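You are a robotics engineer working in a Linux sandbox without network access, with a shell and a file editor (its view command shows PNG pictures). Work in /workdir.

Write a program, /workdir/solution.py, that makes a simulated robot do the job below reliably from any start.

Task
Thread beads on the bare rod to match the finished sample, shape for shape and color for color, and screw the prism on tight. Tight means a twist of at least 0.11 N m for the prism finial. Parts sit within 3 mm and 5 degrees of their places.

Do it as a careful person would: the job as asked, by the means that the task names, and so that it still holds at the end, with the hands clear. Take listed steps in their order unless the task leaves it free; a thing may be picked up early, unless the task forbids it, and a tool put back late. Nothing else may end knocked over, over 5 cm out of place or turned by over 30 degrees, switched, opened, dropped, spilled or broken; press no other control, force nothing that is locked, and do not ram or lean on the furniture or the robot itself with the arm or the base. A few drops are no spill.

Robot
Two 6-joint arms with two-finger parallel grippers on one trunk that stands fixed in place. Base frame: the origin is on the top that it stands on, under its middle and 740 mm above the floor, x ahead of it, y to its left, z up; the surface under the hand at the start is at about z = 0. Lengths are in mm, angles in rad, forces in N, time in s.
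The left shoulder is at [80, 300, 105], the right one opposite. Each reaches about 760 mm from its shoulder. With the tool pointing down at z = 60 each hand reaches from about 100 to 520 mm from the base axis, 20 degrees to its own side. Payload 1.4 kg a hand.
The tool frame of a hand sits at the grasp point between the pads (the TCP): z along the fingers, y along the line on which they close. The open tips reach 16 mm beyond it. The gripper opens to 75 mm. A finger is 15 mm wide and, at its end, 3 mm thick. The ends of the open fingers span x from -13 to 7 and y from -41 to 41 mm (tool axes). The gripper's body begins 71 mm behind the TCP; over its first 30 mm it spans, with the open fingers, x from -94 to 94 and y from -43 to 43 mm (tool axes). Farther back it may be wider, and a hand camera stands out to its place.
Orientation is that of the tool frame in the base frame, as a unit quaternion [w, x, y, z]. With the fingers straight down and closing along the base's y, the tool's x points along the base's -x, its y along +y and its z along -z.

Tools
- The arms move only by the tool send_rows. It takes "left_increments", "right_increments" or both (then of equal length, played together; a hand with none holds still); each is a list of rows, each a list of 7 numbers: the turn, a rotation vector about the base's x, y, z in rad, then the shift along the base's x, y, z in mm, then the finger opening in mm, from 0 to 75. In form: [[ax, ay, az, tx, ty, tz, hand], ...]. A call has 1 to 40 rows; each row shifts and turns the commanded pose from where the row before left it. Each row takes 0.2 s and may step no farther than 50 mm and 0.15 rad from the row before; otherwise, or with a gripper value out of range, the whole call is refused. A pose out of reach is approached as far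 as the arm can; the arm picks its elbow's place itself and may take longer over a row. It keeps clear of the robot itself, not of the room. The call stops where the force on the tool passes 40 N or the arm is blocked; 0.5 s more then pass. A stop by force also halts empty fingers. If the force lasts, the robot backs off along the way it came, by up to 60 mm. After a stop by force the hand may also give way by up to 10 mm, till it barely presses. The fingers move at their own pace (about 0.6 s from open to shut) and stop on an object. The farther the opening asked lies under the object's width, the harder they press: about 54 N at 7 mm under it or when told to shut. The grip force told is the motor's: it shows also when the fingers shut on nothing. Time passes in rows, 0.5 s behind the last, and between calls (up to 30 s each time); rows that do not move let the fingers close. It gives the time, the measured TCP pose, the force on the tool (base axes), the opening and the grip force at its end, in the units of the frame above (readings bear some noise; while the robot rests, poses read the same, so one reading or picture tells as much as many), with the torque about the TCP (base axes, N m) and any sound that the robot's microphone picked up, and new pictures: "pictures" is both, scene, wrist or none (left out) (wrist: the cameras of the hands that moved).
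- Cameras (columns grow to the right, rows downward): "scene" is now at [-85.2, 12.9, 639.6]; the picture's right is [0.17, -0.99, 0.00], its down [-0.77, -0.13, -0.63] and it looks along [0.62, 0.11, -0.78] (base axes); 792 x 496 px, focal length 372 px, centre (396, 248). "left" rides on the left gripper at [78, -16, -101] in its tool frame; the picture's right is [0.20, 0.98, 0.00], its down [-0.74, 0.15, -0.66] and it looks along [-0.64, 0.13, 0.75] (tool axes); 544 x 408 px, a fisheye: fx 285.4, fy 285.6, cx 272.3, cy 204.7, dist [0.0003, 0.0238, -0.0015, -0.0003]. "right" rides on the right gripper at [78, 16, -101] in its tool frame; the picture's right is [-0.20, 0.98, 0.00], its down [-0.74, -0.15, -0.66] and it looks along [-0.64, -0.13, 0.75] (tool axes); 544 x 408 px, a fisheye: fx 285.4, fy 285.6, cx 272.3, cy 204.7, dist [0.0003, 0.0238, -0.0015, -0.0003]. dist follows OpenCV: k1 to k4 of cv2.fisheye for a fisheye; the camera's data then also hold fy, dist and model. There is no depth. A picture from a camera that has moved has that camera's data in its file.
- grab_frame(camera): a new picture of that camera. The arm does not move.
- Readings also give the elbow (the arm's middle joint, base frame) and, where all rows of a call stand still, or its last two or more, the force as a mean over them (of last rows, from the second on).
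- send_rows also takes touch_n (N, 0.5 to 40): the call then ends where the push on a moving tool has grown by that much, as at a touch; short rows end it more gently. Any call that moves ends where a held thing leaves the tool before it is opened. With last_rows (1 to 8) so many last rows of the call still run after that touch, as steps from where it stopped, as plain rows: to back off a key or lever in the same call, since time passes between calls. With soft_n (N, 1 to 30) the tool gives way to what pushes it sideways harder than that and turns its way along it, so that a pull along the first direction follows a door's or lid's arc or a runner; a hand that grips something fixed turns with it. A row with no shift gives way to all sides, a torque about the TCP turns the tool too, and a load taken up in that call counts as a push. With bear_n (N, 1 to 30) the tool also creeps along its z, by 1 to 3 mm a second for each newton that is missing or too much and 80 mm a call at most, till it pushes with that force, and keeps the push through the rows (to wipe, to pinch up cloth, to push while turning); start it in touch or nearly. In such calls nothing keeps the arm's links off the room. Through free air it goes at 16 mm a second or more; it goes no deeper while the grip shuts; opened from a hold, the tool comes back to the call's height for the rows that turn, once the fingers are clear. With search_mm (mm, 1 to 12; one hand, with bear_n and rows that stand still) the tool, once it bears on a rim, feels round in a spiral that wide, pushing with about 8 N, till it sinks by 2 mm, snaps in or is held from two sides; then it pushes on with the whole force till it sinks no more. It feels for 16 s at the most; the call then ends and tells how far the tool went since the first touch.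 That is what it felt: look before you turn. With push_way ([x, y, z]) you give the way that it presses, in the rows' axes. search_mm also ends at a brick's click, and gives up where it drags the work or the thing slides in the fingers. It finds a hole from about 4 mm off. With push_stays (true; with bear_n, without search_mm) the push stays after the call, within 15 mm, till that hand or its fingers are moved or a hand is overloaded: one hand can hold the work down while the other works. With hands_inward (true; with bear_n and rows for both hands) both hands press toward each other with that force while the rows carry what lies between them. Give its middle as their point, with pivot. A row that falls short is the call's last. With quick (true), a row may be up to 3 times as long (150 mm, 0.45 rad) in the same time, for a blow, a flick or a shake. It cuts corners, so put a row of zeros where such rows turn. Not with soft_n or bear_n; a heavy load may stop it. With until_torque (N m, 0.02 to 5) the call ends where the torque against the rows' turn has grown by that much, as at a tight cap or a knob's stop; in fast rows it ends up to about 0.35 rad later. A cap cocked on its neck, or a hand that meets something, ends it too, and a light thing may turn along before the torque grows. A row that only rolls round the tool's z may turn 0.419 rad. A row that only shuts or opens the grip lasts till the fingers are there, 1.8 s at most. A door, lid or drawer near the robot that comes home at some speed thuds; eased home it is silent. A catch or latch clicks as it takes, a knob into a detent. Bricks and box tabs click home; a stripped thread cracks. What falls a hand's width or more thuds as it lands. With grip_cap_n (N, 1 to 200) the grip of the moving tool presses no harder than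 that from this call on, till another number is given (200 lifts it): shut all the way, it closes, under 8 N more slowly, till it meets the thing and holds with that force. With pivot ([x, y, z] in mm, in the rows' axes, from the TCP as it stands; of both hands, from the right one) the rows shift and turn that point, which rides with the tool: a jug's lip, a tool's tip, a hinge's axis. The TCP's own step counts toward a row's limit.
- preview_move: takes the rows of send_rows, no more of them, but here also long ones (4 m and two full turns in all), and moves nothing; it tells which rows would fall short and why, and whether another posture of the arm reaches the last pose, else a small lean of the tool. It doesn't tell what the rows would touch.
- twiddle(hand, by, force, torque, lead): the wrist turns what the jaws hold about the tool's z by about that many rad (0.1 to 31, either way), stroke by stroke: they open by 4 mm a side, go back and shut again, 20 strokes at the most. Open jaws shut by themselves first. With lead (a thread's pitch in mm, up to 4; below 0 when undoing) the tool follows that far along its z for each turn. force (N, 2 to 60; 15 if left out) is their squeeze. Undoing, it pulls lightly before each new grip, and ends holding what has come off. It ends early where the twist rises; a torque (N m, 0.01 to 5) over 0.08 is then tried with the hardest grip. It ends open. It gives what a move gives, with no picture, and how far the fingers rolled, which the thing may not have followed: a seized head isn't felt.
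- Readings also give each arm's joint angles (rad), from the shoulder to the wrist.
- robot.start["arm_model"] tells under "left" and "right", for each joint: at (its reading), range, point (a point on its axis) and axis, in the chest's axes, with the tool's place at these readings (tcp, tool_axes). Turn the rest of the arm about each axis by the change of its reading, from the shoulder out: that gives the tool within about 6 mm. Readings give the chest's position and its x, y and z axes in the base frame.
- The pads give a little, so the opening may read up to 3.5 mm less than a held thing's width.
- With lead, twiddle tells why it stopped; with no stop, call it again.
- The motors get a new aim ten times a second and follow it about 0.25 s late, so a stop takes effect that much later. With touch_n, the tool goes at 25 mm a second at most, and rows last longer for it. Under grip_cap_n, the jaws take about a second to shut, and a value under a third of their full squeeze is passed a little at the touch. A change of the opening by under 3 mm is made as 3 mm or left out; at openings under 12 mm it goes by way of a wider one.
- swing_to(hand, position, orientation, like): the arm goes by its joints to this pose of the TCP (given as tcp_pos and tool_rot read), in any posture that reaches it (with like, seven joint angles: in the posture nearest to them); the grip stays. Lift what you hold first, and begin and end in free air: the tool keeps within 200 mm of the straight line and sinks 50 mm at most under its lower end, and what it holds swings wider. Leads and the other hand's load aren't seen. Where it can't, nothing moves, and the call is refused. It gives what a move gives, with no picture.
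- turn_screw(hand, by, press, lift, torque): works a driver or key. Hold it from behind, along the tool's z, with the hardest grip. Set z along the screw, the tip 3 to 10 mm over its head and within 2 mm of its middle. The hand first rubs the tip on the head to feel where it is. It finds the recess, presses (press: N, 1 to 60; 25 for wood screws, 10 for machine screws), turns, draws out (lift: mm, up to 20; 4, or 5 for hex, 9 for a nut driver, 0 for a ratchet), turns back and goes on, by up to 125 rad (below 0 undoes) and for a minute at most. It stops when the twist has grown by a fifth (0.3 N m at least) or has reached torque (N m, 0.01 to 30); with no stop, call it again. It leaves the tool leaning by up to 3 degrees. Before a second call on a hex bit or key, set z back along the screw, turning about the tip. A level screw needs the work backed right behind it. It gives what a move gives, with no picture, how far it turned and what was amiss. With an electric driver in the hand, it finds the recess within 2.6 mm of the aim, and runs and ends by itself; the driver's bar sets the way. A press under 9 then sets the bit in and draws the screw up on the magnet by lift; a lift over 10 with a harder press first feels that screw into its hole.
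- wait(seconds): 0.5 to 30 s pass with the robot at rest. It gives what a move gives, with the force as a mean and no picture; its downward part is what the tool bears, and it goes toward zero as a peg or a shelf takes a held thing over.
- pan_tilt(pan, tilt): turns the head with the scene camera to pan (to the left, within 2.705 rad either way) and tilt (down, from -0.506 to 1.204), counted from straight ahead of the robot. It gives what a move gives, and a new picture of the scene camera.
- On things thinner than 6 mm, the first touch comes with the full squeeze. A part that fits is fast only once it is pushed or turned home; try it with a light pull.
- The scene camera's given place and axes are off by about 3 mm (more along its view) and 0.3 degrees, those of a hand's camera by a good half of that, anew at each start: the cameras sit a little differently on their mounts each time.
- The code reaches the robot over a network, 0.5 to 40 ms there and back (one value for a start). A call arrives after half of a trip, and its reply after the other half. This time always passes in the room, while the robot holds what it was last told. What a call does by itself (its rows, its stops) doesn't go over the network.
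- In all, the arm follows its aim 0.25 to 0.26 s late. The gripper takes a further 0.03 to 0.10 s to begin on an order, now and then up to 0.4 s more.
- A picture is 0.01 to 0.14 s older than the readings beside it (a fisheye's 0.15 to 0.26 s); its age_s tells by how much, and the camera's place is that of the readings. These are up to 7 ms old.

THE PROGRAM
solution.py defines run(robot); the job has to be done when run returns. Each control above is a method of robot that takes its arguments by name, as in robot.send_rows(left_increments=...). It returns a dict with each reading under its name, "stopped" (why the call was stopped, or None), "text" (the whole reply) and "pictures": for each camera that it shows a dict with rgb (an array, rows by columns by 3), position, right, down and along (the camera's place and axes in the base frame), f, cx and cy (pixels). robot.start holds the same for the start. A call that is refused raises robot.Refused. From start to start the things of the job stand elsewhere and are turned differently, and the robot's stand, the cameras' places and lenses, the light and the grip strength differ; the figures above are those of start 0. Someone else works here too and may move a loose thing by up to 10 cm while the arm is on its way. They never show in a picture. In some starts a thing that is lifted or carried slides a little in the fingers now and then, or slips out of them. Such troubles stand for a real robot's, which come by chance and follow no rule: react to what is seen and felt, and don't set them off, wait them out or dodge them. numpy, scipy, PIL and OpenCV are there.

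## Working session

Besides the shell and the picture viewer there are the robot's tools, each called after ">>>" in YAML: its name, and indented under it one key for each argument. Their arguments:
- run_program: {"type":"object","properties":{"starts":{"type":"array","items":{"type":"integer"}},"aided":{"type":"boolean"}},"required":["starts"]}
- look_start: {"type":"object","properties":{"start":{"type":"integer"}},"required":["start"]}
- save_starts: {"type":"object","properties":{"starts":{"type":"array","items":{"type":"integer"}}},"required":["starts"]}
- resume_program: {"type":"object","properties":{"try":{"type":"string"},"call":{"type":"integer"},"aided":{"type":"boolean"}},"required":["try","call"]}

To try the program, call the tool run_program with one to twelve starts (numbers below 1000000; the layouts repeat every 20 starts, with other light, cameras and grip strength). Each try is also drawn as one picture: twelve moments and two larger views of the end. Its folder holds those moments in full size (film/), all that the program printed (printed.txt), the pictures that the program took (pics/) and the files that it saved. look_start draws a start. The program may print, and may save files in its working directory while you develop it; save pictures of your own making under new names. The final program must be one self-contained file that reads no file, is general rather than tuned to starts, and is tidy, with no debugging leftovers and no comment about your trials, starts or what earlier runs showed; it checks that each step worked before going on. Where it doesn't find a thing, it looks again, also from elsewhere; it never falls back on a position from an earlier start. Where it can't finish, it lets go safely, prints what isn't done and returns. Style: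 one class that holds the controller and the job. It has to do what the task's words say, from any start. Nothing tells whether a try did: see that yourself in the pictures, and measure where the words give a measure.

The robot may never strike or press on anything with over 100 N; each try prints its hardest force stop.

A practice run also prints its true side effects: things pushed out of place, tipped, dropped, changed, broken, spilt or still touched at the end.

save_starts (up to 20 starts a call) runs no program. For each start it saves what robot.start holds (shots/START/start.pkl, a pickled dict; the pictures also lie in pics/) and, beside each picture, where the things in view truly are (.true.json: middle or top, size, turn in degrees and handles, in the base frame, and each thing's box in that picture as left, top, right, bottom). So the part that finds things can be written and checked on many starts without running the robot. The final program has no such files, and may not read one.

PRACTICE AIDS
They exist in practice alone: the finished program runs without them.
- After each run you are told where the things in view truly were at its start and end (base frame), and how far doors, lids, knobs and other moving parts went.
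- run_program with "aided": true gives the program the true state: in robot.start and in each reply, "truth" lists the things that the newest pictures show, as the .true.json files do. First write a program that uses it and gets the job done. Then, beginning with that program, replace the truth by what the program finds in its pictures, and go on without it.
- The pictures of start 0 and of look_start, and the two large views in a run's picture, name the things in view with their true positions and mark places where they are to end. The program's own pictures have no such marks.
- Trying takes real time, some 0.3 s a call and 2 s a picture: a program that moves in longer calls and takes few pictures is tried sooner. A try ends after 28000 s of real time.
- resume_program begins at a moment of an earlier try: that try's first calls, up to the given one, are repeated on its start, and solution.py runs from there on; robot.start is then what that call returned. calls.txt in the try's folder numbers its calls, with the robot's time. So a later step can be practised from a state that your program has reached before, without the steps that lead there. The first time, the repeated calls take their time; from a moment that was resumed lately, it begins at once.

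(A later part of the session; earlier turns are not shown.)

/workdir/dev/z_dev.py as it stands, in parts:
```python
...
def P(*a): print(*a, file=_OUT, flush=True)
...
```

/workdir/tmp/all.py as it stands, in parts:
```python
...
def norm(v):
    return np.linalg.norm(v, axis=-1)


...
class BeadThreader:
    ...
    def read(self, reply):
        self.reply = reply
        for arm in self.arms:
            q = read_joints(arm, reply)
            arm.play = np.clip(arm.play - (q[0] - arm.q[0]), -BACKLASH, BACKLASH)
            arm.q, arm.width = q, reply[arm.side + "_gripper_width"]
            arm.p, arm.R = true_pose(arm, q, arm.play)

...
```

View /workdir/tmp/m.png

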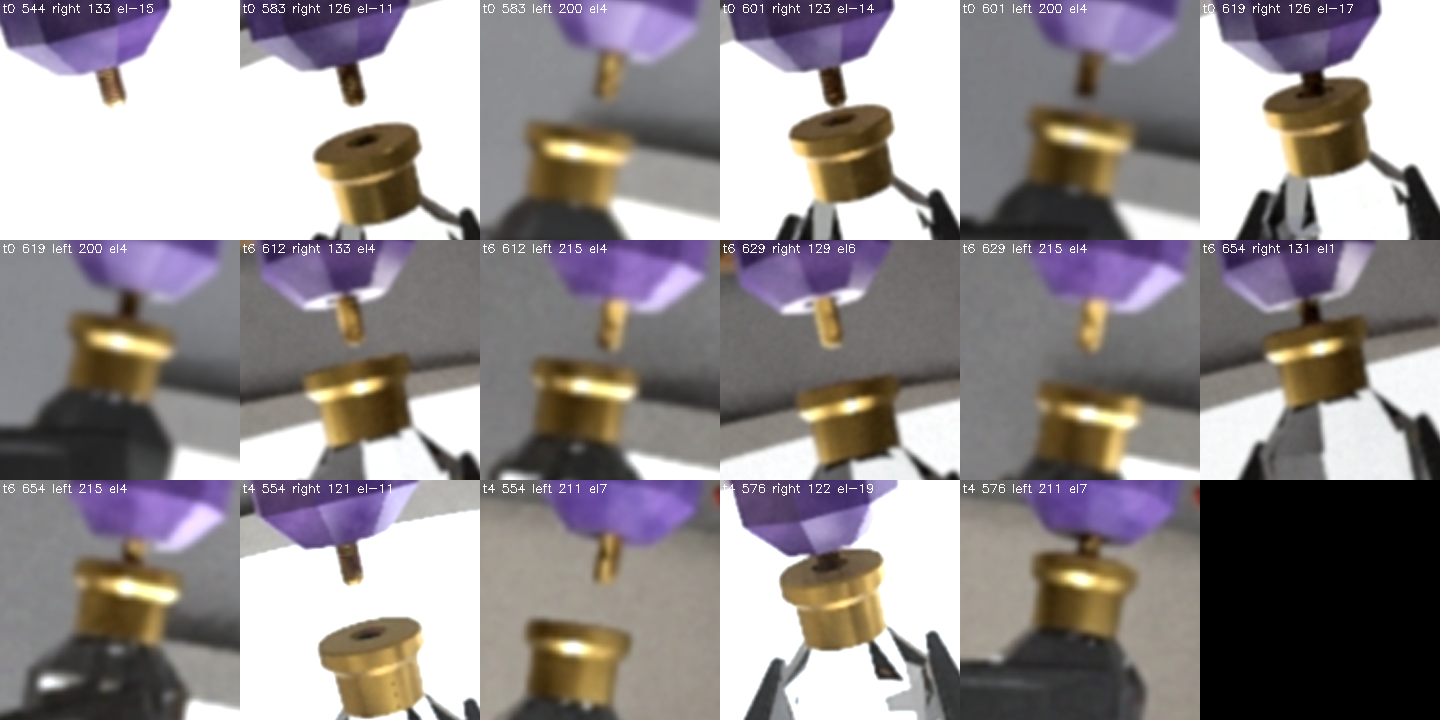

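```bash
cd /workdir && cat > dev/tr.py <<'E'
import pickle,sys,numpy as np
np.set_printoptions(precision=1,suppress=True,linewidth=200)
run,a,b=sys.argv[1],int(sys.argv[2]),int(sys.argv[3]); names=sys.argv[4:]
L=pickle.load(open(f'/workdir/runs/{run}/log.pkl','rb'))
for i in range(a-1,min(b,len(L))):
    n,k,o=L[i]; h='left' if 'left_increments' in k else 'right' if 'right_increments' in k else None
    t=' '.join('%d,%d,%d y%d t%d;'%(*t['centre'],t['yaw'],t.get('tilt',0)) for m in names for t in o.get('truth') or [] if m in t['name'])
    if h: r=np.array(k[h+'_increments']); print(i+1,h[0],len(r),r[:,3:6].sum(0),'>',np.array(o[h+'_tcp_pos']),'w',o[h+'_gripper_width'],(o['stopped'] or '')[:40],t)
    elif n=='grab_frame': print(i+1,k['camera'],t)
E
python3 dev/tr.py 020_start6 611 654 prism | cut -c1-110;  python3 dev/tr.py 020_start0 583 601 prism| cut -c1-110
```

```text
611 right 266,46,298 y-120 t2;
612 left 266,46,298 y-120 t2;
613 r 10 [  1.3   0.2 -10.7] > [266.3  43.  297.8] w 33.1  267,48,291 y-120 t1;
614 r 1 [ 0.1 -0.1  1.3] > [266.1  42.3 296.1] w 33.1  267,48,289 y-121 t0;
615 r 1 [0.2 0.5 2.7] > [266.2  42.4 296. ] w 33.1  267,48,289 y-120 t0;
616 r 1 [0.2 0.4 2.8] > [266.2  42.5 296.1] w 33.1  267,48,289 y-120 t0;
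617 r 1 [0.2 0.3 2.7] > [266.   42.5 296.4] w 33.1  267,48,289 y-120 t0;
618 r 1 [0.3 0.3 2.5] > [266.4  42.4 296.4] w 33.1  267,48,289 y-120 t0;
619 r 1 [-0.   0.4  2.5] > [266.3  42.3 296.8] w 33.1  267,48,289 y-120 t0;
620 r 2 [ 0.1  0.5 -2.5] > [266.3  42.4 296.5] w 33.1  267,48,289 y-120 t0;
621 r 2 [ 0.   0.4 -2. ] > [266.3  42.4 296.4] w 33.1  267,48,289 y-120 t0;
622 r 2 [ 0.   0.4 -2. ] > [266.3  42.5 296.3] w 33.1  267,48,289 y-120 t0;
623 r 2 [ 0.   0.4 -2. ] > [265.8  42.7 296.4] w 33.1  267,48,289 y-120 t0;
624 r 2 [ 0.4  0.2 -2. ] > [266.1  42.6 296.3] w 33.1  267,48,289 y-120 t0;
625 r 2 [ 0.2  0.3 -2. ] > [266.1  42.7 296.1] w 33.1  267,48,289 y-120 t0;
626 r 7 [ 0.2 -0.1 20. ] > [267.1  44.5 309.2] w 33.1  268,50,302 y-121 t1;
628 right 268,50,302 y-121 t1;
629 left 268,50,302 y-121 t1;
630 r 9 [-0.3 -0.6 -6.5] > [267.8  45.3 307.4] w 33.1  269,51,300 y-121 t2;
631 r 1 [-1.3 -2.5 -5.6] > [265.4  42.5 302.3] w 33.1  267,48,295 y-121 t2;
632 r 1 [ 0.6 -0.2 -1.5] > [265.4  43.5 301.1] w 33.1  267,48,294 y-121 t2;
633 r 1 [ 0.6 -1.  -0.5] > [266.4  42.3 300.8] w 33.1  268,48,294 y-121 t2;
634 r 2 [-0.2 -0.  -2.5] > [267.   41.7 299.4] w 33.1  268,47,293 y-121 t2;
635 r 2 [-0.7  0.4 -2. ] > [266.5  41.8 299.3] w 33.1  268,47,293 y-121 t3;
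636 r 2 [-0.3  0.4 -2. ] > [266.1  41.6 299.3] w 33.1  268,47,293 y-121 t3;
637 r 2 [-0.   0.5 -2. ] > [265.6  41.9 299.2] w 33.1  268,47,293 y-121 t4;
638 r 2 [ 0.4  0.3 -2. ] > [265.7  41.9 299.1] w 33.1  268,47,293 y-121 t4;
639 r 9 [ 0.1 -0.1 18. ] > [266.7  43.  308.3] w 33.1  268,48,302 y-121 t3;
641 right 268,48,302 y-121 t3;
642 left 268,48,302 y-121 t3;
643 r 7 [-0.6 -0.  -8.2] > [266.7  43.2 300.6] w 33.1  268,49,294 y-121 t3;
644 r 1 [-0.9 -0.8 -0.7] > [265.   42.2 299. ] w 33.1  267,47,292 y-121 t2;
645 r 2 [ 0.5 -0.  -2.5] > [265.2  41.9 298.3] w 33.1  267,47,292 y-121 t3;
646 r 2 [ 0.3  0.2 -2. ] > [265.4  41.8 296.9] w 33.1  267,47,290 y-121 t3;
647 r 2 [ 0.1  0.3 -2. ] > [265.3  42.3 296.1] w 33.1  267,47,289 y-120 t0;
648 r 2 [ 0.2 -0.1 -2. ] > [265.8  42.7 295.9] w 33.1  267,48,289 y-120 t0;
649 r 2 [-0.2 -0.4 -2. ] > [265.8  42.5 295.8] w 33.1  267,48,289 y-120 t0;
650 r 2 [-0.2 -0.2 -2. ] > [265.6  42.6 295.7] w 33.1  267,48,289 y-119 t0;
651 r 9 [ 0.2 -0.1 20. ] > [266.   42.3 296.6] w 33.1  267,48,289 y-120 t0;
653 right 267,48,289 y-120 t0;
654 left 267,48,289 y-120 t0;
583 left 255,42,301 y-97 t2;
584 r 11 [-1.1 -0.1 -9.9] > [250.1  40.9 304.1] w 30.9  254,43,294 y-96 t2;
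585 r 1 [1.8 0.4 0.6] > [251.   40.3 304. ] w 30.9  254,43,294 y-96 t2;
586 r 1 [1.1 0.9 0.7] > [252.1  41.  303. ] w 30.9  255,43,292 y-96 t2;
587 r 1 [0.2 0.4 1.5] > [252.5  41.1 303.3] w 30.9  257,43,293 y-97 t2;
588 r 1 [-0.1  0.3  1.2] > [251.9  41.4 303.3] w 30.9  256,43,293 y-97 t2;
589 r 1 [0.3 0.  1.2] > [252.5  42.7 304.6] w 30.9  255,45,294 y-96 t2;
590 r 1 [-0.1 -1.   0.2] > [253.   42.3 304.6] w 30.9  256,45,294 y-96 t2;
591 r 2 [-0.6 -0.7 -2.5] > [252.9  41.8 303. ] w 30.9  257,44,292 y-97 t2;
592 r 2 [-0.5 -0.3 -2. ] > [252.6  42.1 302.2] w 30.9  256,44,292 y-97 t2;
593 r 2 [-0.2 -0.5 -2. ] > [251.8  41.5 300.8] w 30.9  256,44,290 y-97 t2;
594 r 2 [ 0.4 -0.1 -2. ] > [253.   41.1 299.9] w 30.9  257,44,289 y-97 t0;
595 r 2 [-0.6  0.3 -2. ] > [253.3  40.9 299.7] w 30.9  257,44,289 y-97 t0;
596 r 2 [-0.8  0.4 -2. ] > [252.3  41.3 299.7] w 30.9  257,43,289 y-97 t0;
597 r 2 [-0.   0.1 -2. ] > [252.1  41.6 299.6] w 30.9  257,44,289 y-97 t0;
598 r 8 [ 0.1  0.  22. ] > [252.5  41.8 306. ] w 30.9  257,43,295 y-97 t1;
600 right 257,44,297 y-97 t1;
601 left 257,44,297 y-97 t1;
```

```bash
cd /workdir && cat > dev/sc.py <<'E'
import pickle,sys,numpy as np,re
run=sys.argv[1]; L=pickle.load(open(f'/workdir/runs/{run}/log.pkl','rb'))
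l=[l for l in open(f'/workdir/runs/{run}/out.txt') if 'STROKES' in l][0]; print(l.strip()); a=int(l[1:l.index(']')]); h=l.split()[2]; line=''; T={}
for i in range(a,len(L)):
    n,k,o=L[i]
    for t in o.get('truth') or []: T[t['name']]=t
    f,p=T.get('marble foot'),T.get('prism finial'); s='F(%d,%d y%d t%d) P(%d y%d)'%(*f['centre'][:2],f['yaw'],f['tilt'],p['centre'][2],p['yaw']) if f and p else ''
    if 'grip_cap_n' in k:
        if k[h+'_increments'][0][6]==0: line=f"{i+1} {last} > {s[:s.find('P')]} w{o[h+'_gripper_width']} "
        else: print(line+' > '+s); line=''
    elif line: line+=('~' if n=='wait' else ' ')+'%d'%round(100*o[h+'_wrist_torque'][2])
    last=s[:s.find('P')]
E
python3 dev/sc.py 020_start4 | cut -c1-330; grep " nut \|twist" runs/020_start4/out.txt | head -24 | tr '\n' ' '; grep " nut " runs/020_start4/out.txt | tail -n +12 | tr '\n' ' '
```

```text
[585] STROKES left 70.0 [ -14.5  -24.5  -34.5  -44.5  -54.5  -64.5  -74.5  -84.5  -94.5 -104.5 -114.5]
650 F(289,-176 y107 t0)  > F(289,-176 y107 t0)  w31.0  4 0 1 1 6 2 3 0 5 -1 > F(290,-176 y107 t0) P(289 y87)
666 F(290,-176 y107 t0)  > F(290,-176 y107 t0)  w32.3  1 2 3 2 5 4 2 -2 1 5 > F(290,-176 y107 t0) P(289 y-13)
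682 F(290,-176 y107 t0)  > F(290,-176 y107 t0)  w33.0  0 -2 0 -2 7 3 2 2 5 1 > F(290,-176 y107 t0) P(289 y-113)
697 F(290,-176 y107 t0)  > F(290,-176 y107 t0)  w32.6  1 7 3 3 3 -2 2 3 2 5 > F(290,-176 y107 t0) P(288 y146)
713 F(290,-176 y107 t0)  > F(290,-176 y107 t0)  w31.0  7 3 2 4 3 2 2 5 -2 3 > F(290,-176 y107 t0) P(288 y45)
729 F(290,-176 y107 t0)  > F(290,-176 y107 t0)  w31.7  -2 0 3 -1 -1 -1 1 1 1 -3 > F(290,-176 y107 t0) P(288 y-54)
744 F(290,-176 y107 t0)  > F(290,-176 y107 t0)  w33.0  3 1 2 4 4 0 1 -3 5 4 > F(290,-176 y107 t0) P(288 y-155)
762 F(290,-176 y107 t0)  > F(290,-176 y107 t0)  w33.0  4 2 2 -1 2 4 0 2 1 3 > F(290,-176 y107 t0) P(287 y105)
779 F(290,-176 y107 t0)  > F(290,-176 y107 t0)  w31.7  4 4 3 2 4 4 4 4 4 1 > F(290,-176 y107 t0) P(287 y2)
797 F(290,-176 y107 t0)  > F(290,-176 y107 t0)  w31.4  1 -2 1 -1 -4 4 1 3 -1 -4 > F(290,-176 y107 t0) P(287 y-95)
812 F(290,-176 y107 t0)  > F(290,-176 y107 t0)  w32.3  -3 5 0 1 1 -2 2 1 2 -2 > F(290,-176 y107 t0) P(287 y166)
828 F(290,-176 y107 t0)  > F(290,-176 y107 t0)  w33.0  1 -1 1 3 2 0 0 4 5 -1 > F(290,-176 y107 t0) P(287 y65)
843 F(290,-176 y107 t0)  > F(290,-176 y107 t0)  w32.6  3 3 1 -3 0 3 1 1 1 2 > F(290,-176 y107 t0) P(286 y-36)
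861 F(290,-176 y107 t0)  > F(290,-176 y107 t0)  w30.7  1 -1 3 2 -3 3 0 2 4 4 > F(290,-176 y106 t0) P(286 y-137)
877 F(290,-176 y106 t0)  > F(290,-176 y106 t0)  w31.7  -1 2 -2 0 -1 2 0 2 6 -1 > F(290,-176 y106 t0) P(286 y124)
893 F(290,-176 y106 t0)  > F(290,-176 y106 t0)  w33.0  3 6 3 3 1 3 -4 4 4 0 > F(290,-176 y106 t0) P(286 y23)
909 F(290,-176 y106 t0)  > F(290,-176 y106 t0)  w32.6  0 4 8~1~2~1~2 2 3 -2 0 2 4 1 > F(290,-176 y106 t0) P(285 y-77)
930 F(290,-176 y106 t0)  > F(290,-176 y106 t0)  w31.0  5 4 5 2 2 3 -1 7 6 5 > F(291,-176 y106 t0) P(285 y-179)
948 F(291,-176 y106 t0)  > F(290,-176 y106 t0)  w31.4  4 2 3 3 2 -1 1 2 -2 4 > F(291,-177 y106 t0) P(285 y84)
965 F(291,-177 y106 t0)  > F(291,-176 y106 t0)  w32.6  6 2 2 -2 0 3 1 -2 -1 2 > F(291,-177 y106 t0) P(285 y-14)
980 F(291,-177 y106 t0)  > F(291,-177 y106 t0)  w33.0  -3 2 1 0 -2 3 2 3 0 0 > F(291,-177 y106 t0) P(285 y-115)
996 F(291,-177 y106 t0)  > F(291,-177 y106 t0)  w32.6  3 2 4 6 4 11~6~5~6~5 14~6~4~7~5 7 10~10~5~8~7 13~5~8~8~6 > F(295,-173 y101 t0) P(284 y146)
1030 F(295,-173 y101 t0)  > F(295,-173 y101 t0)  w31.0  8~8~8~9~10 14~4~3~7~9 9~10~7~6~12 9~11~9~10~9 13~14~9~10~8 6 13~15~10~9~11 15~11~11~12~10 4 12~15~8~12~13 18~11~12~12~15 4 1 11~18~11~11~12 15~12~3~7~5 16~12~13~11~11 > F(313,-180 y30 t0) P(284 y47)
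1102 F(313,-180 y30 t0)  > F(313,-180 y31 t0)  w31.4  25~10~7~7~2 15~8~4~4~2 10~6~8~9~9 19~12~6~15~8 4 24~12~10~6~8 19~12~11~7~10 20~8~4~6~5 13~9~4~6~5 6 13~10~5~4~-1 20~10~11~8~8 13~12~7~12~12 11~16~16~10~14 11~13~9~5~11 16~16~10~14~13 > F(319,-189 y-56 t0) P(284 y-44)
1182 F(319,-189 y-56 t0)  > F(319,-189 y-56 t0)  w31.7  10~5~8~6~2 19~12~11~13~7 15~14~17~15~17 35~15~9~10~9 21~12~8~13~11 11~10~9~10~12 3 38~17~11~7~7 12~10~6~8~7 11~9~5~7~7 -1 27~5~3~7~5 10~6~1~2~1 42~9~10~10~6 8 16~9~3~8~4 > F(317,-197 y-143 t0) P(284 y-135)
1257 F(317,-197 y-143 t0)  > F(317,-197 y-143 t0)  w31.7  12~5~4~2~1 14~8~8~8~7 15~2~3~3~3 39~0~2~6~6 21~14~12~9~15 40~18~16~18~20 > F(333,-192 y-171 t0) P(284 y-165)
 > F(333,-192 y-171 t0) P(284 y-165)
[591]   twist 0.003 -15 [593]   nut [ 282.2 -176.4  288. ] m 0.64 [596]   twist -0.01 -24 [598]   nut [ 284.5 -175.8  288.7] m 0.63 [601]   twist 0.003 -34 [603]   nut [ 287.1 -176.9  288.7] m 0.71 [606]   twist 0.01 -44 [608]   nut [ 288.6 -177.1  288.8] m 0.72 [611]   twist 0.0 -54 [613]   nut [ 289.2 -178.3  288.7] m 0.69 [616]   twist 0.03 -64 [618]   nut [ 288.4 -178.   288.8] m 0.67 [621]   twist 0.01 -74 [623]   nut [ 288.8 -178.8  288.5] m 0.71 [626]   twist 0.02 -84 [628]   nut [ 288.3 -179.   288.3] m 0.72 [631]   twist 0.02 -94 [633]   nut [ 288.1 -179.   288.3] m 0.72 [636]   twist 0.03 -104 [638]   nut [ 287.7 -178.9  288.5] m 0.7 [641]   twist -0.007 -114 [643]   nut [ 287.5 -179.3  288.4] m 0.69 [646]   nut [ 284.8 -176.9  288.4] m 0.72 [664]   nut [ 287.4 -177.2  288.4] m 0.71 [646]   nut [ 284.8 -176.9  288.4] m 0.72 [664]   nut [ 287.4 -177.2  288.4] m 0.71 [680]   nut [ 289.  -177.3  288. ] m 0.69 [696]   nut [ 288.6 -177.4  287.9] m 0.69 [711]   nut [ 288.1 -177.5  287.8] m 0.68 [727]   nut [ 289.1 -177.7  287.6] m 0.72 [743]   nut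 [ 289.6 -177.9  287.1] m 0.7 [758]   nut [ 288.7 -177.7  287. ] m 0.72 [776]   nut [ 288.9 -177.5  286.8] m 0.69 [793]   nut [ 288.6 -177.6  286.7] m 0.73 [811]   nut [ 289.9 -178.   286.5] m 0.72 [826]   nut [ 289.6 -177.9  286.4] m 0.7 [842]   nut [ 290.3 -178.   286. ] m 0.71 [857]   nut [ 290.  -178.2  285.9] m 0.71 [875]   nut [ 290.  -178.2  285.6] m 0.7 [891]   nut [ 289.2 -178.2  285.5] m 0.72 [907]   nut [ 290.3 -178.   285. ] m 0.66 [927]   nut [ 290.1 -178.2  284.5] m 0.69 [944]   nut [ 289.  -178.2  284.4] m 0.7 [962]   nut [ 288.9 -178.2  284.1] m 0.73 [979]   nut [ 289.  -178.1  284.1] m 0.74 [994]   nut [ 289.9 -178.4  284.2] m 0.7 [1026]   nut [ 292.5 -174.   284. ] m 0.74 [1098]   nut [ 304.5 -180.4  283.7] m 0.68 [1178]   nut [ 313.2 -189.4  283.4] m 0.75 [1254]   nut [ 314.5 -198.6  283.2] m 0.72 
```

```bash
cd /workdir && grep -v "survey\|  rod \|  load " runs/020_start13/out.txt | awk '/MOUNTED 8/{f=1} f' | head -75 | cut -c1-190; echo; grep -B6 "did not get hold" runs/020_start6/out.txt | cut -c1-200
```

```text
[449] MOUNTED 8
[456] APPROACH the cube blue bead [130.6 198.1  11. ] tilt 0 right lean 42 merit 14.4 
  [457] TEXT ["right hand out of reach, approached as far as the arm can: row 5 (row 5: the arm would meet the robot's body; short by 6.0 mm and 0.0 rad)"]
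  [458] !! take: the fingers did not get hold of the cube blue bead
[464] APPROACH the cube blue bead [130.7 198.   11. ] tilt 0 right lean 42 merit 11.6 
  [465] TEXT ["right hand out of reach, approached as far as the arm can: row 5 (row 5: the arm would meet the robot's body; short by 7.0 mm and 0.0 rad)"]
  [466] !! take: the fingers did not get hold of the cube blue bead
[473] APPROACH the cube blue bead [130.8 197.9  11. ] tilt 0 right lean 38 merit 9.0 
  [474] TEXT ["right hand out of reach, approached as far as the arm can: row 4 (row 4: the arm would meet the robot's body; short by 6.0 mm and 0.0 rad)"]
  [475] !! take: the fingers did not get hold of the cube blue bead
[481] APPROACH the cube blue bead [130.6 197.7  11. ] tilt 0 left lean -15 merit 9.4 relay
[482]   settle [ 0.8 -0.7  2.7]
[484]   settle [-0.2  0.4 -0.1]
[486]   settle [-0.6  0.2  0.3]
[488] TAKEN width 21.4 21.6 [-0.7  0.   7.2]
[491]   settle [-0.6 -1.5 -1. ]
[494] PUT [450.6 316.5  11. ]
[503] APPROACH the cube blue bead [449.6 316.3  11. ] tilt 0 left lean 42 merit 14.7 
[504]   settle [-0.6  1.3  1.2]
[506]   settle [-0.2  1.  -0.2]
[510]   settle [-1.6  0.6 -1.3]
  [512] TEXT ['stopped in row 7 (left hand): the held thing left the tool; the commanded pose is now the measured one']
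  [512] !! send: the cube blue bead left the fingers
[521] APPROACH the cube blue bead [437.8 316.2  11. ] tilt 0 left lean 42 merit 14.7 
[522]   settle [ 0.6 -0.2  2.5]
[523]   settle [ 0.4 -0.6  0.9]
[525]   settle [ 0.5 -0.5 -0.6]
[527] TAKEN width 21.4 21.6 [ 1.1 -0.   7.1]
[528]   settle [-0.9  1.1 -1.2]
[542]   settle [ 0.2 -0.2 -0.5]
[547] ENTER True [-0.3 -0.2 -7.2] h -46
[556]   SHOWS True 0.95
[556] MOUNTED 9
[563] APPROACH the faceted violet bead [535.1 -71.8  13. ] tilt 0 left lean 42 merit 14.2 
[565]   settle [ 0.5  1.3 -1.9]
[567]   settle [ 0.6 -0.4  0.9]
[570]   settle [ 0.2 -0.3 -1.1]
[572] TAKEN width 30.0 29.8 [-1.3  0.   6. ]
  [573] TEXT ['heard: thud', 'stopped in row 11 (left hand): the held thing left the tool; the commanded pose is now the measured one']
  [573] !! send: the faceted violet bead left the fingers
[582] APPROACH the faceted violet bead [ 601.3 -198.4   13. ] tilt 0 right lean 42 merit 14.2 
[584]   settle [1.  0.9 0.6]
[585]   settle [-0.6  0.4 -1.2]
[586]   settle [-0.7  0.3 -0.1]
[588] TAKEN width 29.9 29.8 [-0.3 -0.   6.3]
[589]   settle [ 0.6 -0.4  0.6]
[603]   settle [ 0.3 -0.6 -1.3]
[608] ENTER True [ 0.6 -0.6 -8.2] h 47
[617]   SHOWS True 0.85
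[617] MOUNTED 10
[624] APPROACH the prism [ 125.8 -162.8   16. ] tilt 90 right lean -15 merit 14.4 
[626]   settle [-0.4  0.5  0.1]
[627]   settle [-0.2  0.4  1.8]
[628]   settle [0.6 0.1 1. ]
[630] TAKEN width 33.4 32.0 [-0.5  0.   7.8]
[632]   settle [ 1.1  0.2 -1. ]
[646]   settle [-1.1  0.7 -0.5]
[652] ENTER False [-0.4 -0.5 -1.5] h 47
[663]   settle [ 1.1 -0.4 -3.4]
[669] ENTER False [ 0.4 -0.8 -1.4] h 47
[680]   settle [ 0.5 -0.9 -4. ]
[686] ENTER False [ 0.5  0.5 -1.9] h 47
[697]   settle [-0.   0.5 -7.5]
[698] ENTER False [ 4.   9.5 51.9] h 47
  [702] !! measure_rod: the rod is not where it stood
  [708] !! travel: the right arm found no free way
  [712] !! travel: the right arm found no free way
  [716] !! travel: the right arm found no free way
  [720] !! travel: the right arm found no free way
[723]   settle [ 0.7 -1.4  4.2]
[737]   settle [ 0.7  0.1 -0.2]
[741] ENTER False [0.3 0.1 2.1] h 47
[752]   settle [-0.2  0.7 -0.1]
[757] ENTER False [-0.2 -0.3  1.1] h 47
[766]   settle [ 0.1 -0.4 -0.6]

[320] t=573 survey right eye [ 163. -210.  137.] n=0 res [] med 0.00 loose 9 former 7
[324] t=586 survey left eye [383. 104. 103.] n=4 res [0.8 0.4 0.1] med 0.24 loose 9 former 7
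[324] APPROACH the cube amber bead [500.    7.5  11. ] tilt 0 left lean 42 merit 14.3 
[326]   settle [1.  0.8 1.6]
[328]   settle [ 0.   0.5 -1.3]
[332]   settle [ 0.4  0.6 -0.5]
  [335] !! take: the fingers did not get hold of the cube amber bead
```

```bash
cd /workdir && python3 dev/tr.py 020_start13 689 712 prism foot | cut -c1-130; echo;  python3 dev/tr.py 020_start6 324 340 "cube amber" | cut -c1-130; python3 - <<'E'
import pickle,numpy as np
L=pickle.load(open('/workdir/runs/020_start13/log.pkl','rb'))
for i in (457,465,474,696,697,698,699,708): print(i,L[i-1][2]['right_joint angles'],L[i-1][2]['right_tcp_pos'],L[i-1][2]['left_joint angles'])
E
```

```text
689 right 354,9,291 y-133 t1; 352,6,133 y-65 t1;
690 left 354,9,291 y-133 t1; 352,6,133 y-65 t1;
691 r 8 [ 5.7  5.  -0. ] > [356.    5.8 299.7] w 33.2  358,12,292 y-133 t2; 354,7,134 y-65 t2;
692 r 1 [ 1.6 -0.   7.4] > [357.4   5.3 299.4] w 33.2  358,12,292 y-133 t2; 354,7,134 y-65 t2;
693 r 1 [0.5 0.4 7.6] > [358.    6.5 300.1] w 33.2  360,13,292 y-133 t3; 354,8,135 y-65 t3;
694 r 1 [ 0.  -0.6  7. ] > [359.2   6.3 300.7] w 33.2  360,13,292 y-133 t3; 355,8,135 y-66 t3;
695 r 1 [-1.  -0.4  6.6] > [358.4   6.1 301.1] w 33.2  360,13,292 y-133 t3; 354,8,135 y-66 t3;
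696 r 1 [-0.3 -0.3  6.2] > [357.9   6.6 301.1] w 33.1  359,13,292 y-133 t3; 354,8,135 y-66 t3;
697 r 1 [ 0.1 -0.7  6.2] > [357.7   6.5 301.5] w 33.1  359,13,292 y-132 t3; 354,8,135 y-66 t3;
698 r 2 [ 0.2 -0.5 -2.5] > [363.   13.6 358.4] w 33.1  364,22,353 y-132 t10; 350,4,132 y-66 t0;
699 r 13 [ 0.  -0.2 10. ] > [361.7  16.  395.9] w 33.1  363,25,392 y-131 t15; 350,4,132 y-66 t0;
701 right 363,25,392 y-131 t15; 350,4,132 y-66 t0;
702 left 363,25,392 y-131 t15; 350,4,132 y-66 t0;
703 r 9 [-18.3 -20.1  17.7] > [341.7  -3.  418. ] w 33.1  342,6,414 y-131 t15; 350,4,132 y-66 t0;
704 l 22 [-142.6  586.7   38.3] > [160.6 661.9 370.4] w 75.0  342,6,414 y-131 t15; 350,4,132 y-66 t0;
705 r 25 [-180.7 -650.6   29.5] > [ 161.7 -653.4  446.9] w 32.3  157,-666,439 y120 t6; 350,4,132 y-66 t0;
706 r 6 [-0.6 -3.  -4.8] > [ 159.5 -658.7  443.1] w 32.3  154,-672,434 y119 t4; 350,4,132 y-66 t0;
707 r 6 [ 0.3 -0.8 -4.8] > [ 160.3 -660.6  437.3] w 32.3  154,-673,429 y119 t3; 350,4,132 y-66 t0;
708 r 6 [-0.1 -0.1 -4.8] > [ 160.6 -661.   433.9] w 32.3  155,-674,425 y119 t2; 350,4,132 y-66 t0;
709 r 6 [-0.2  0.1 -4.8] > [ 161.  -660.9  427.1] w 32.3  155,-673,418 y119 t1; 350,4,132 y-66 t0;
710 r 5 [-0.3  0.  -4.8] > [ 159.3 -659.   422.6] w 32.3  155,-671,413 y119 t1; 350,4,132 y-66 t0;
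711 r 5 [ 0.3 -0.7 -4.8] > [ 161.1 -660.9  415.5] w 32.3  155,-673,406 y119 t1; 350,4,132 y-66 t0;
712 r 5 [-0.4  0.  -4.8] > [ 161.2 -660.3  412.9] w 32.3  156,-672,404 y119 t2; 350,4,132 y-66 t0;

324 left 500,10,11 y-179 t0;
325 l 7 [  6.6  -7.7 -25.9] > [488.1  13.3  64.1] w 36.8  461,97,11 y178 t0;
326 l 1 [-0.5 -0.3 -4.2] > [487.9  12.9  60.6] w 36.8  461,97,11 y178 t0;
327 l 6 [  6.3  -7.  -24.1] > [494.2   5.5  37. ] w 36.8  461,97,11 y178 t0;
328 l 1 [-0.3  0.3 -1.8] > [493.1   5.5  33.5] w 36.8  461,97,11 y178 t0;
329 l 4 [ 1.5 -1.6 -5.6] > [494.5   4.2  27.4] w 36.8  461,97,11 y178 t0;
330 l 1 [0.7 0.1 1.4] > [494.7   4.4  27.8] w 36.8  461,97,11 y178 t0;
331 l 1 [ 0.5 -0.1  1.1] > [495.9   3.8  29.3] w 36.8  461,97,11 y178 t0;
332 l 1 [-0.5  0.4 -0.1] > [495.    4.1  28.7] w 36.8  461,97,11 y178 t0;
333 l 1 [0. 0. 0.] > [495.5   4.2  28.6] w 0.0  461,97,11 y178 t0;
334 l 1 [0. 0. 0.] > [495.4   4.1  28.3] w 37.1  461,97,11 y178 t0;
335 l 7 [-14.7  16.2  55.7] > [478.9  19.4  78.3] w 37.1  461,97,11 y178 t0;
336 l 27 [-319.6  640.6  286.2] > [162.6 661.3 365.9] w 37.1  461,97,11 y178 t0;
338 scene 461,97,11 y178 t0;
339 l 23 [ 300.8 -542.5 -296.2] > [461.6 118.6  74.5] w 75.1  461,97,11 y178 t0;
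457 [1.445, 0.356, 0.0, 1.754, 0.276, 1.663, 0.126] [130.8, 181.3, 73.8] [-1.3, -0.199, 0.0, 1.407, 0.794, 1.569, -0.003]
465 [1.44, 0.351, 0.0, 1.756, 0.276, 1.639, 0.113] [129.5, 180.4, 75.0] [-1.3, -0.199, 0.0, 1.407, 0.794, 1.569, -0.003]
474 [1.44, 0.407, 0.0, 1.628, 0.422, 1.641, 0.129] [129.7, 183.7, 78.2] [-1.3, -0.199, 0.0, 1.407, 0.794, 1.569, -0.003]
696 [0.789, -0.173, 0.0, 1.731, 0.379, 1.546, 0.024] [357.9, 6.6, 301.1] [0.696, -0.403, 0.0, 1.689, 0.731, 1.44, -0.068]
697 [0.787, -0.173, 0.0, 1.731, 0.379, 1.543, 0.023] [357.7, 6.5, 301.5] [0.696, -0.403, 0.0, 1.689, 0.731, 1.44, -0.068]
698 [0.784, -0.206, 0.0, 1.707, 0.23, 1.527, 0.026] [363.0, 13.6, 358.4] [0.696, -0.403, 0.0, 1.689, 0.731, 1.44, -0.068]
699 [0.784, -0.204, 0.0, 1.637, 0.209, 1.517, 0.037] [361.7, 16.0, 395.9] [0.696, -0.403, 0.0, 1.689, 0.731, 1.44, -0.068]
708 [-1.293, -0.159, 0.0, 1.185, 0.833, 1.576, -0.019] [160.6, -661.0, 433.9] [-1.302, -0.194, 0.0, 1.389, 0.803, 1.562, -0.005]
```

View /workdir/runs/020_start4/film.png

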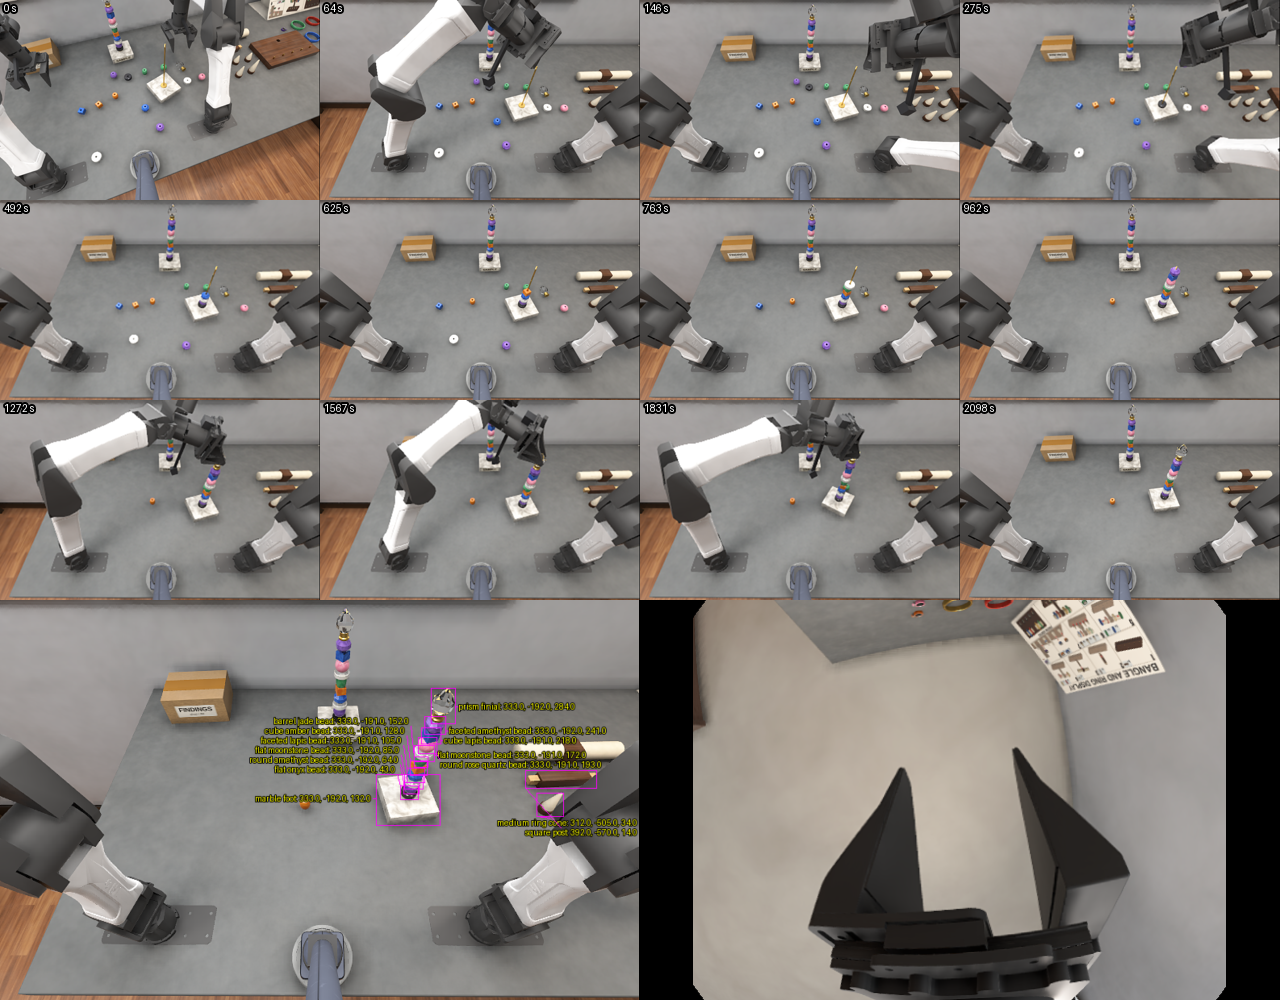

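```bash
cd /workdir && cat > tmp/b1.py <<'E'
exec(open('dev/load.py').read())
for run in ('020_start0','020_start4','020_start6','020_start3'):
    L=pickle.load(open(f'runs/{run}/log.pkl','rb'))[:520]; cmd={}; E=[]
    for n,k,o in L:
        for h in('left','right'):
            if h+'_increments' in k:
                if h not in cmd or o['stopped'] or 'out of reach' in o['text']: cmd[h]=np.array(o[h+'_tcp_pos'])
                else: cmd[h]=cmd[h]+np.array(k[h+'_increments'])[:,3:6].sum(0); E.append(cmd[h]-o[h+'_tcp_pos'])
    print(run,np.percentile(E,[0,1,50,99,100],axis=0).T.round(1).tolist())
E
python3 tmp/b1.py; cat > dev/moves.py <<'E'
import pickle,sys,numpy as np
for run in sys.argv[1:]:
    L=pickle.load(open(f'/workdir/runs/{run}/log.pkl','rb')); T={}; out=[]
    for i,(n,k,o) in enumerate(L):
        for t in o.get('truth') or []:
            if t['name'] in('round jade bead','barrel amber bead','finished sample','supply carton','bangle bar','square post','marble foot'):
                c=np.array(t['centre'])
                if t['name'] in T and np.linalg.norm(c-T[t['name']][1])>(8 if 'foot' in t['name'] else 3): out.append(f"{t['name'][:10]} {T[t['name']][0]}-{i+1} {T[t['name']][1][:2]}>{c[:2]}"); T[t['name']]=(i+1,c)
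                T[t['name']]=(i+1,T.get(t['name'],(0,c))[1])
    print(run,'; '.join(out[:6]))
E
python3 dev/moves.py 020_start4 020_start0 020_start6 020_start13; grep -n "APPROACH\|!!\|MOUNTED" runs/020_start4/out.txt | cut -d: -f2- | tail -12 | cut -c1-120; python3 - <<'E'
import pickle
L=pickle.load(open('/workdir/runs/020_start4/log.pkl','rb'))
print([(i+1,t['centre'],t['yaw'],t['tilt']) for i,(n,k,o) in enumerate(L) for t in o.get('truth') or [] if t['name']=='round jade bead' and n=='grab_frame'][-4:])
E
```

```text
020_start0 [[-3.9, -2.9, 0.2, 4.3, 6.0], [-5.2, -4.2, -0.6, 2.5, 2.9], [-8.2, -6.8, -2.2, 3.8, 6.1]]
020_start4 [[-5.0, -3.5, -0.3, 2.4, 2.7], [-4.3, -3.5, 0.9, 3.6, 4.1], [-8.3, -7.4, -0.6, 4.9, 7.7]]
020_start6 [[-3.3, -2.9, 0.3, 2.2, 2.8], [-6.8, -5.6, -1.1, 2.2, 2.6], [-8.1, -6.7, -0.8, 5.0, 6.1]]
020_start3 [[-3.1, -2.7, -0.2, 4.2, 5.0], [-4.0, -3.2, 0.6, 3.6, 4.1], [-6.4, -6.2, -1.2, 5.8, 7.0]]
020_start4 marble foo 1040-1041 [ 290. -175.]>[ 298. -169.]; marble foo 1055-1056 [ 298. -169.]>[ 306. -163.]; marble foo 1056-1057 [ 306. -163.]>[ 314. -159.]; marble foo 1077-1078 [ 314. -159.]>[ 321. -166.]; marble foo 1084-1085 [ 321. -166.]>[ 316. -176.]; marble foo 1112-1113 [ 316. -176.]>[ 325. -173.]
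020_start0 
020_start6 
020_start13 marble foo 692-693 [347.   4.]>[354.   8.]
[340] APPROACH the barrel green bead [ 406.8 -124.    13. ] tilt 0 right lean 42 merit 12.8 
[374] MOUNTED 6
[381] APPROACH the flat white bead [143.6 107.2   7. ] tilt 0 right lean 42 merit 14.4 
[415] MOUNTED 7
[422] APPROACH the round pink bead [ 285.2 -367.5   14. ] tilt 0 right lean 42 merit 13.4 
[452] MOUNTED 8
[459] APPROACH the cube blue bead [295.7 185.2  11. ] tilt 0 right lean 42 merit 14.1 
[493] MOUNTED 9
[500] APPROACH the faceted violet bead [117.3 -98.2  13. ] tilt 0 right lean 42 merit 12.6 
[532] MOUNTED 10
[539] APPROACH the prism [ 379.  -299.8   16. ] tilt 90 right lean -7 merit 12.4 
[581] MOUNTED 11
[(1026, [404.0, -218.0, 14.0], -154.0, 0), (1098, [404.0, -218.0, 14.0], -154.0, 0), (1178, [409.0, -225.0, 14.0], -134.0, 0), (1254, [418.0, -239.0, 14.0], -101.0, 0)]
```

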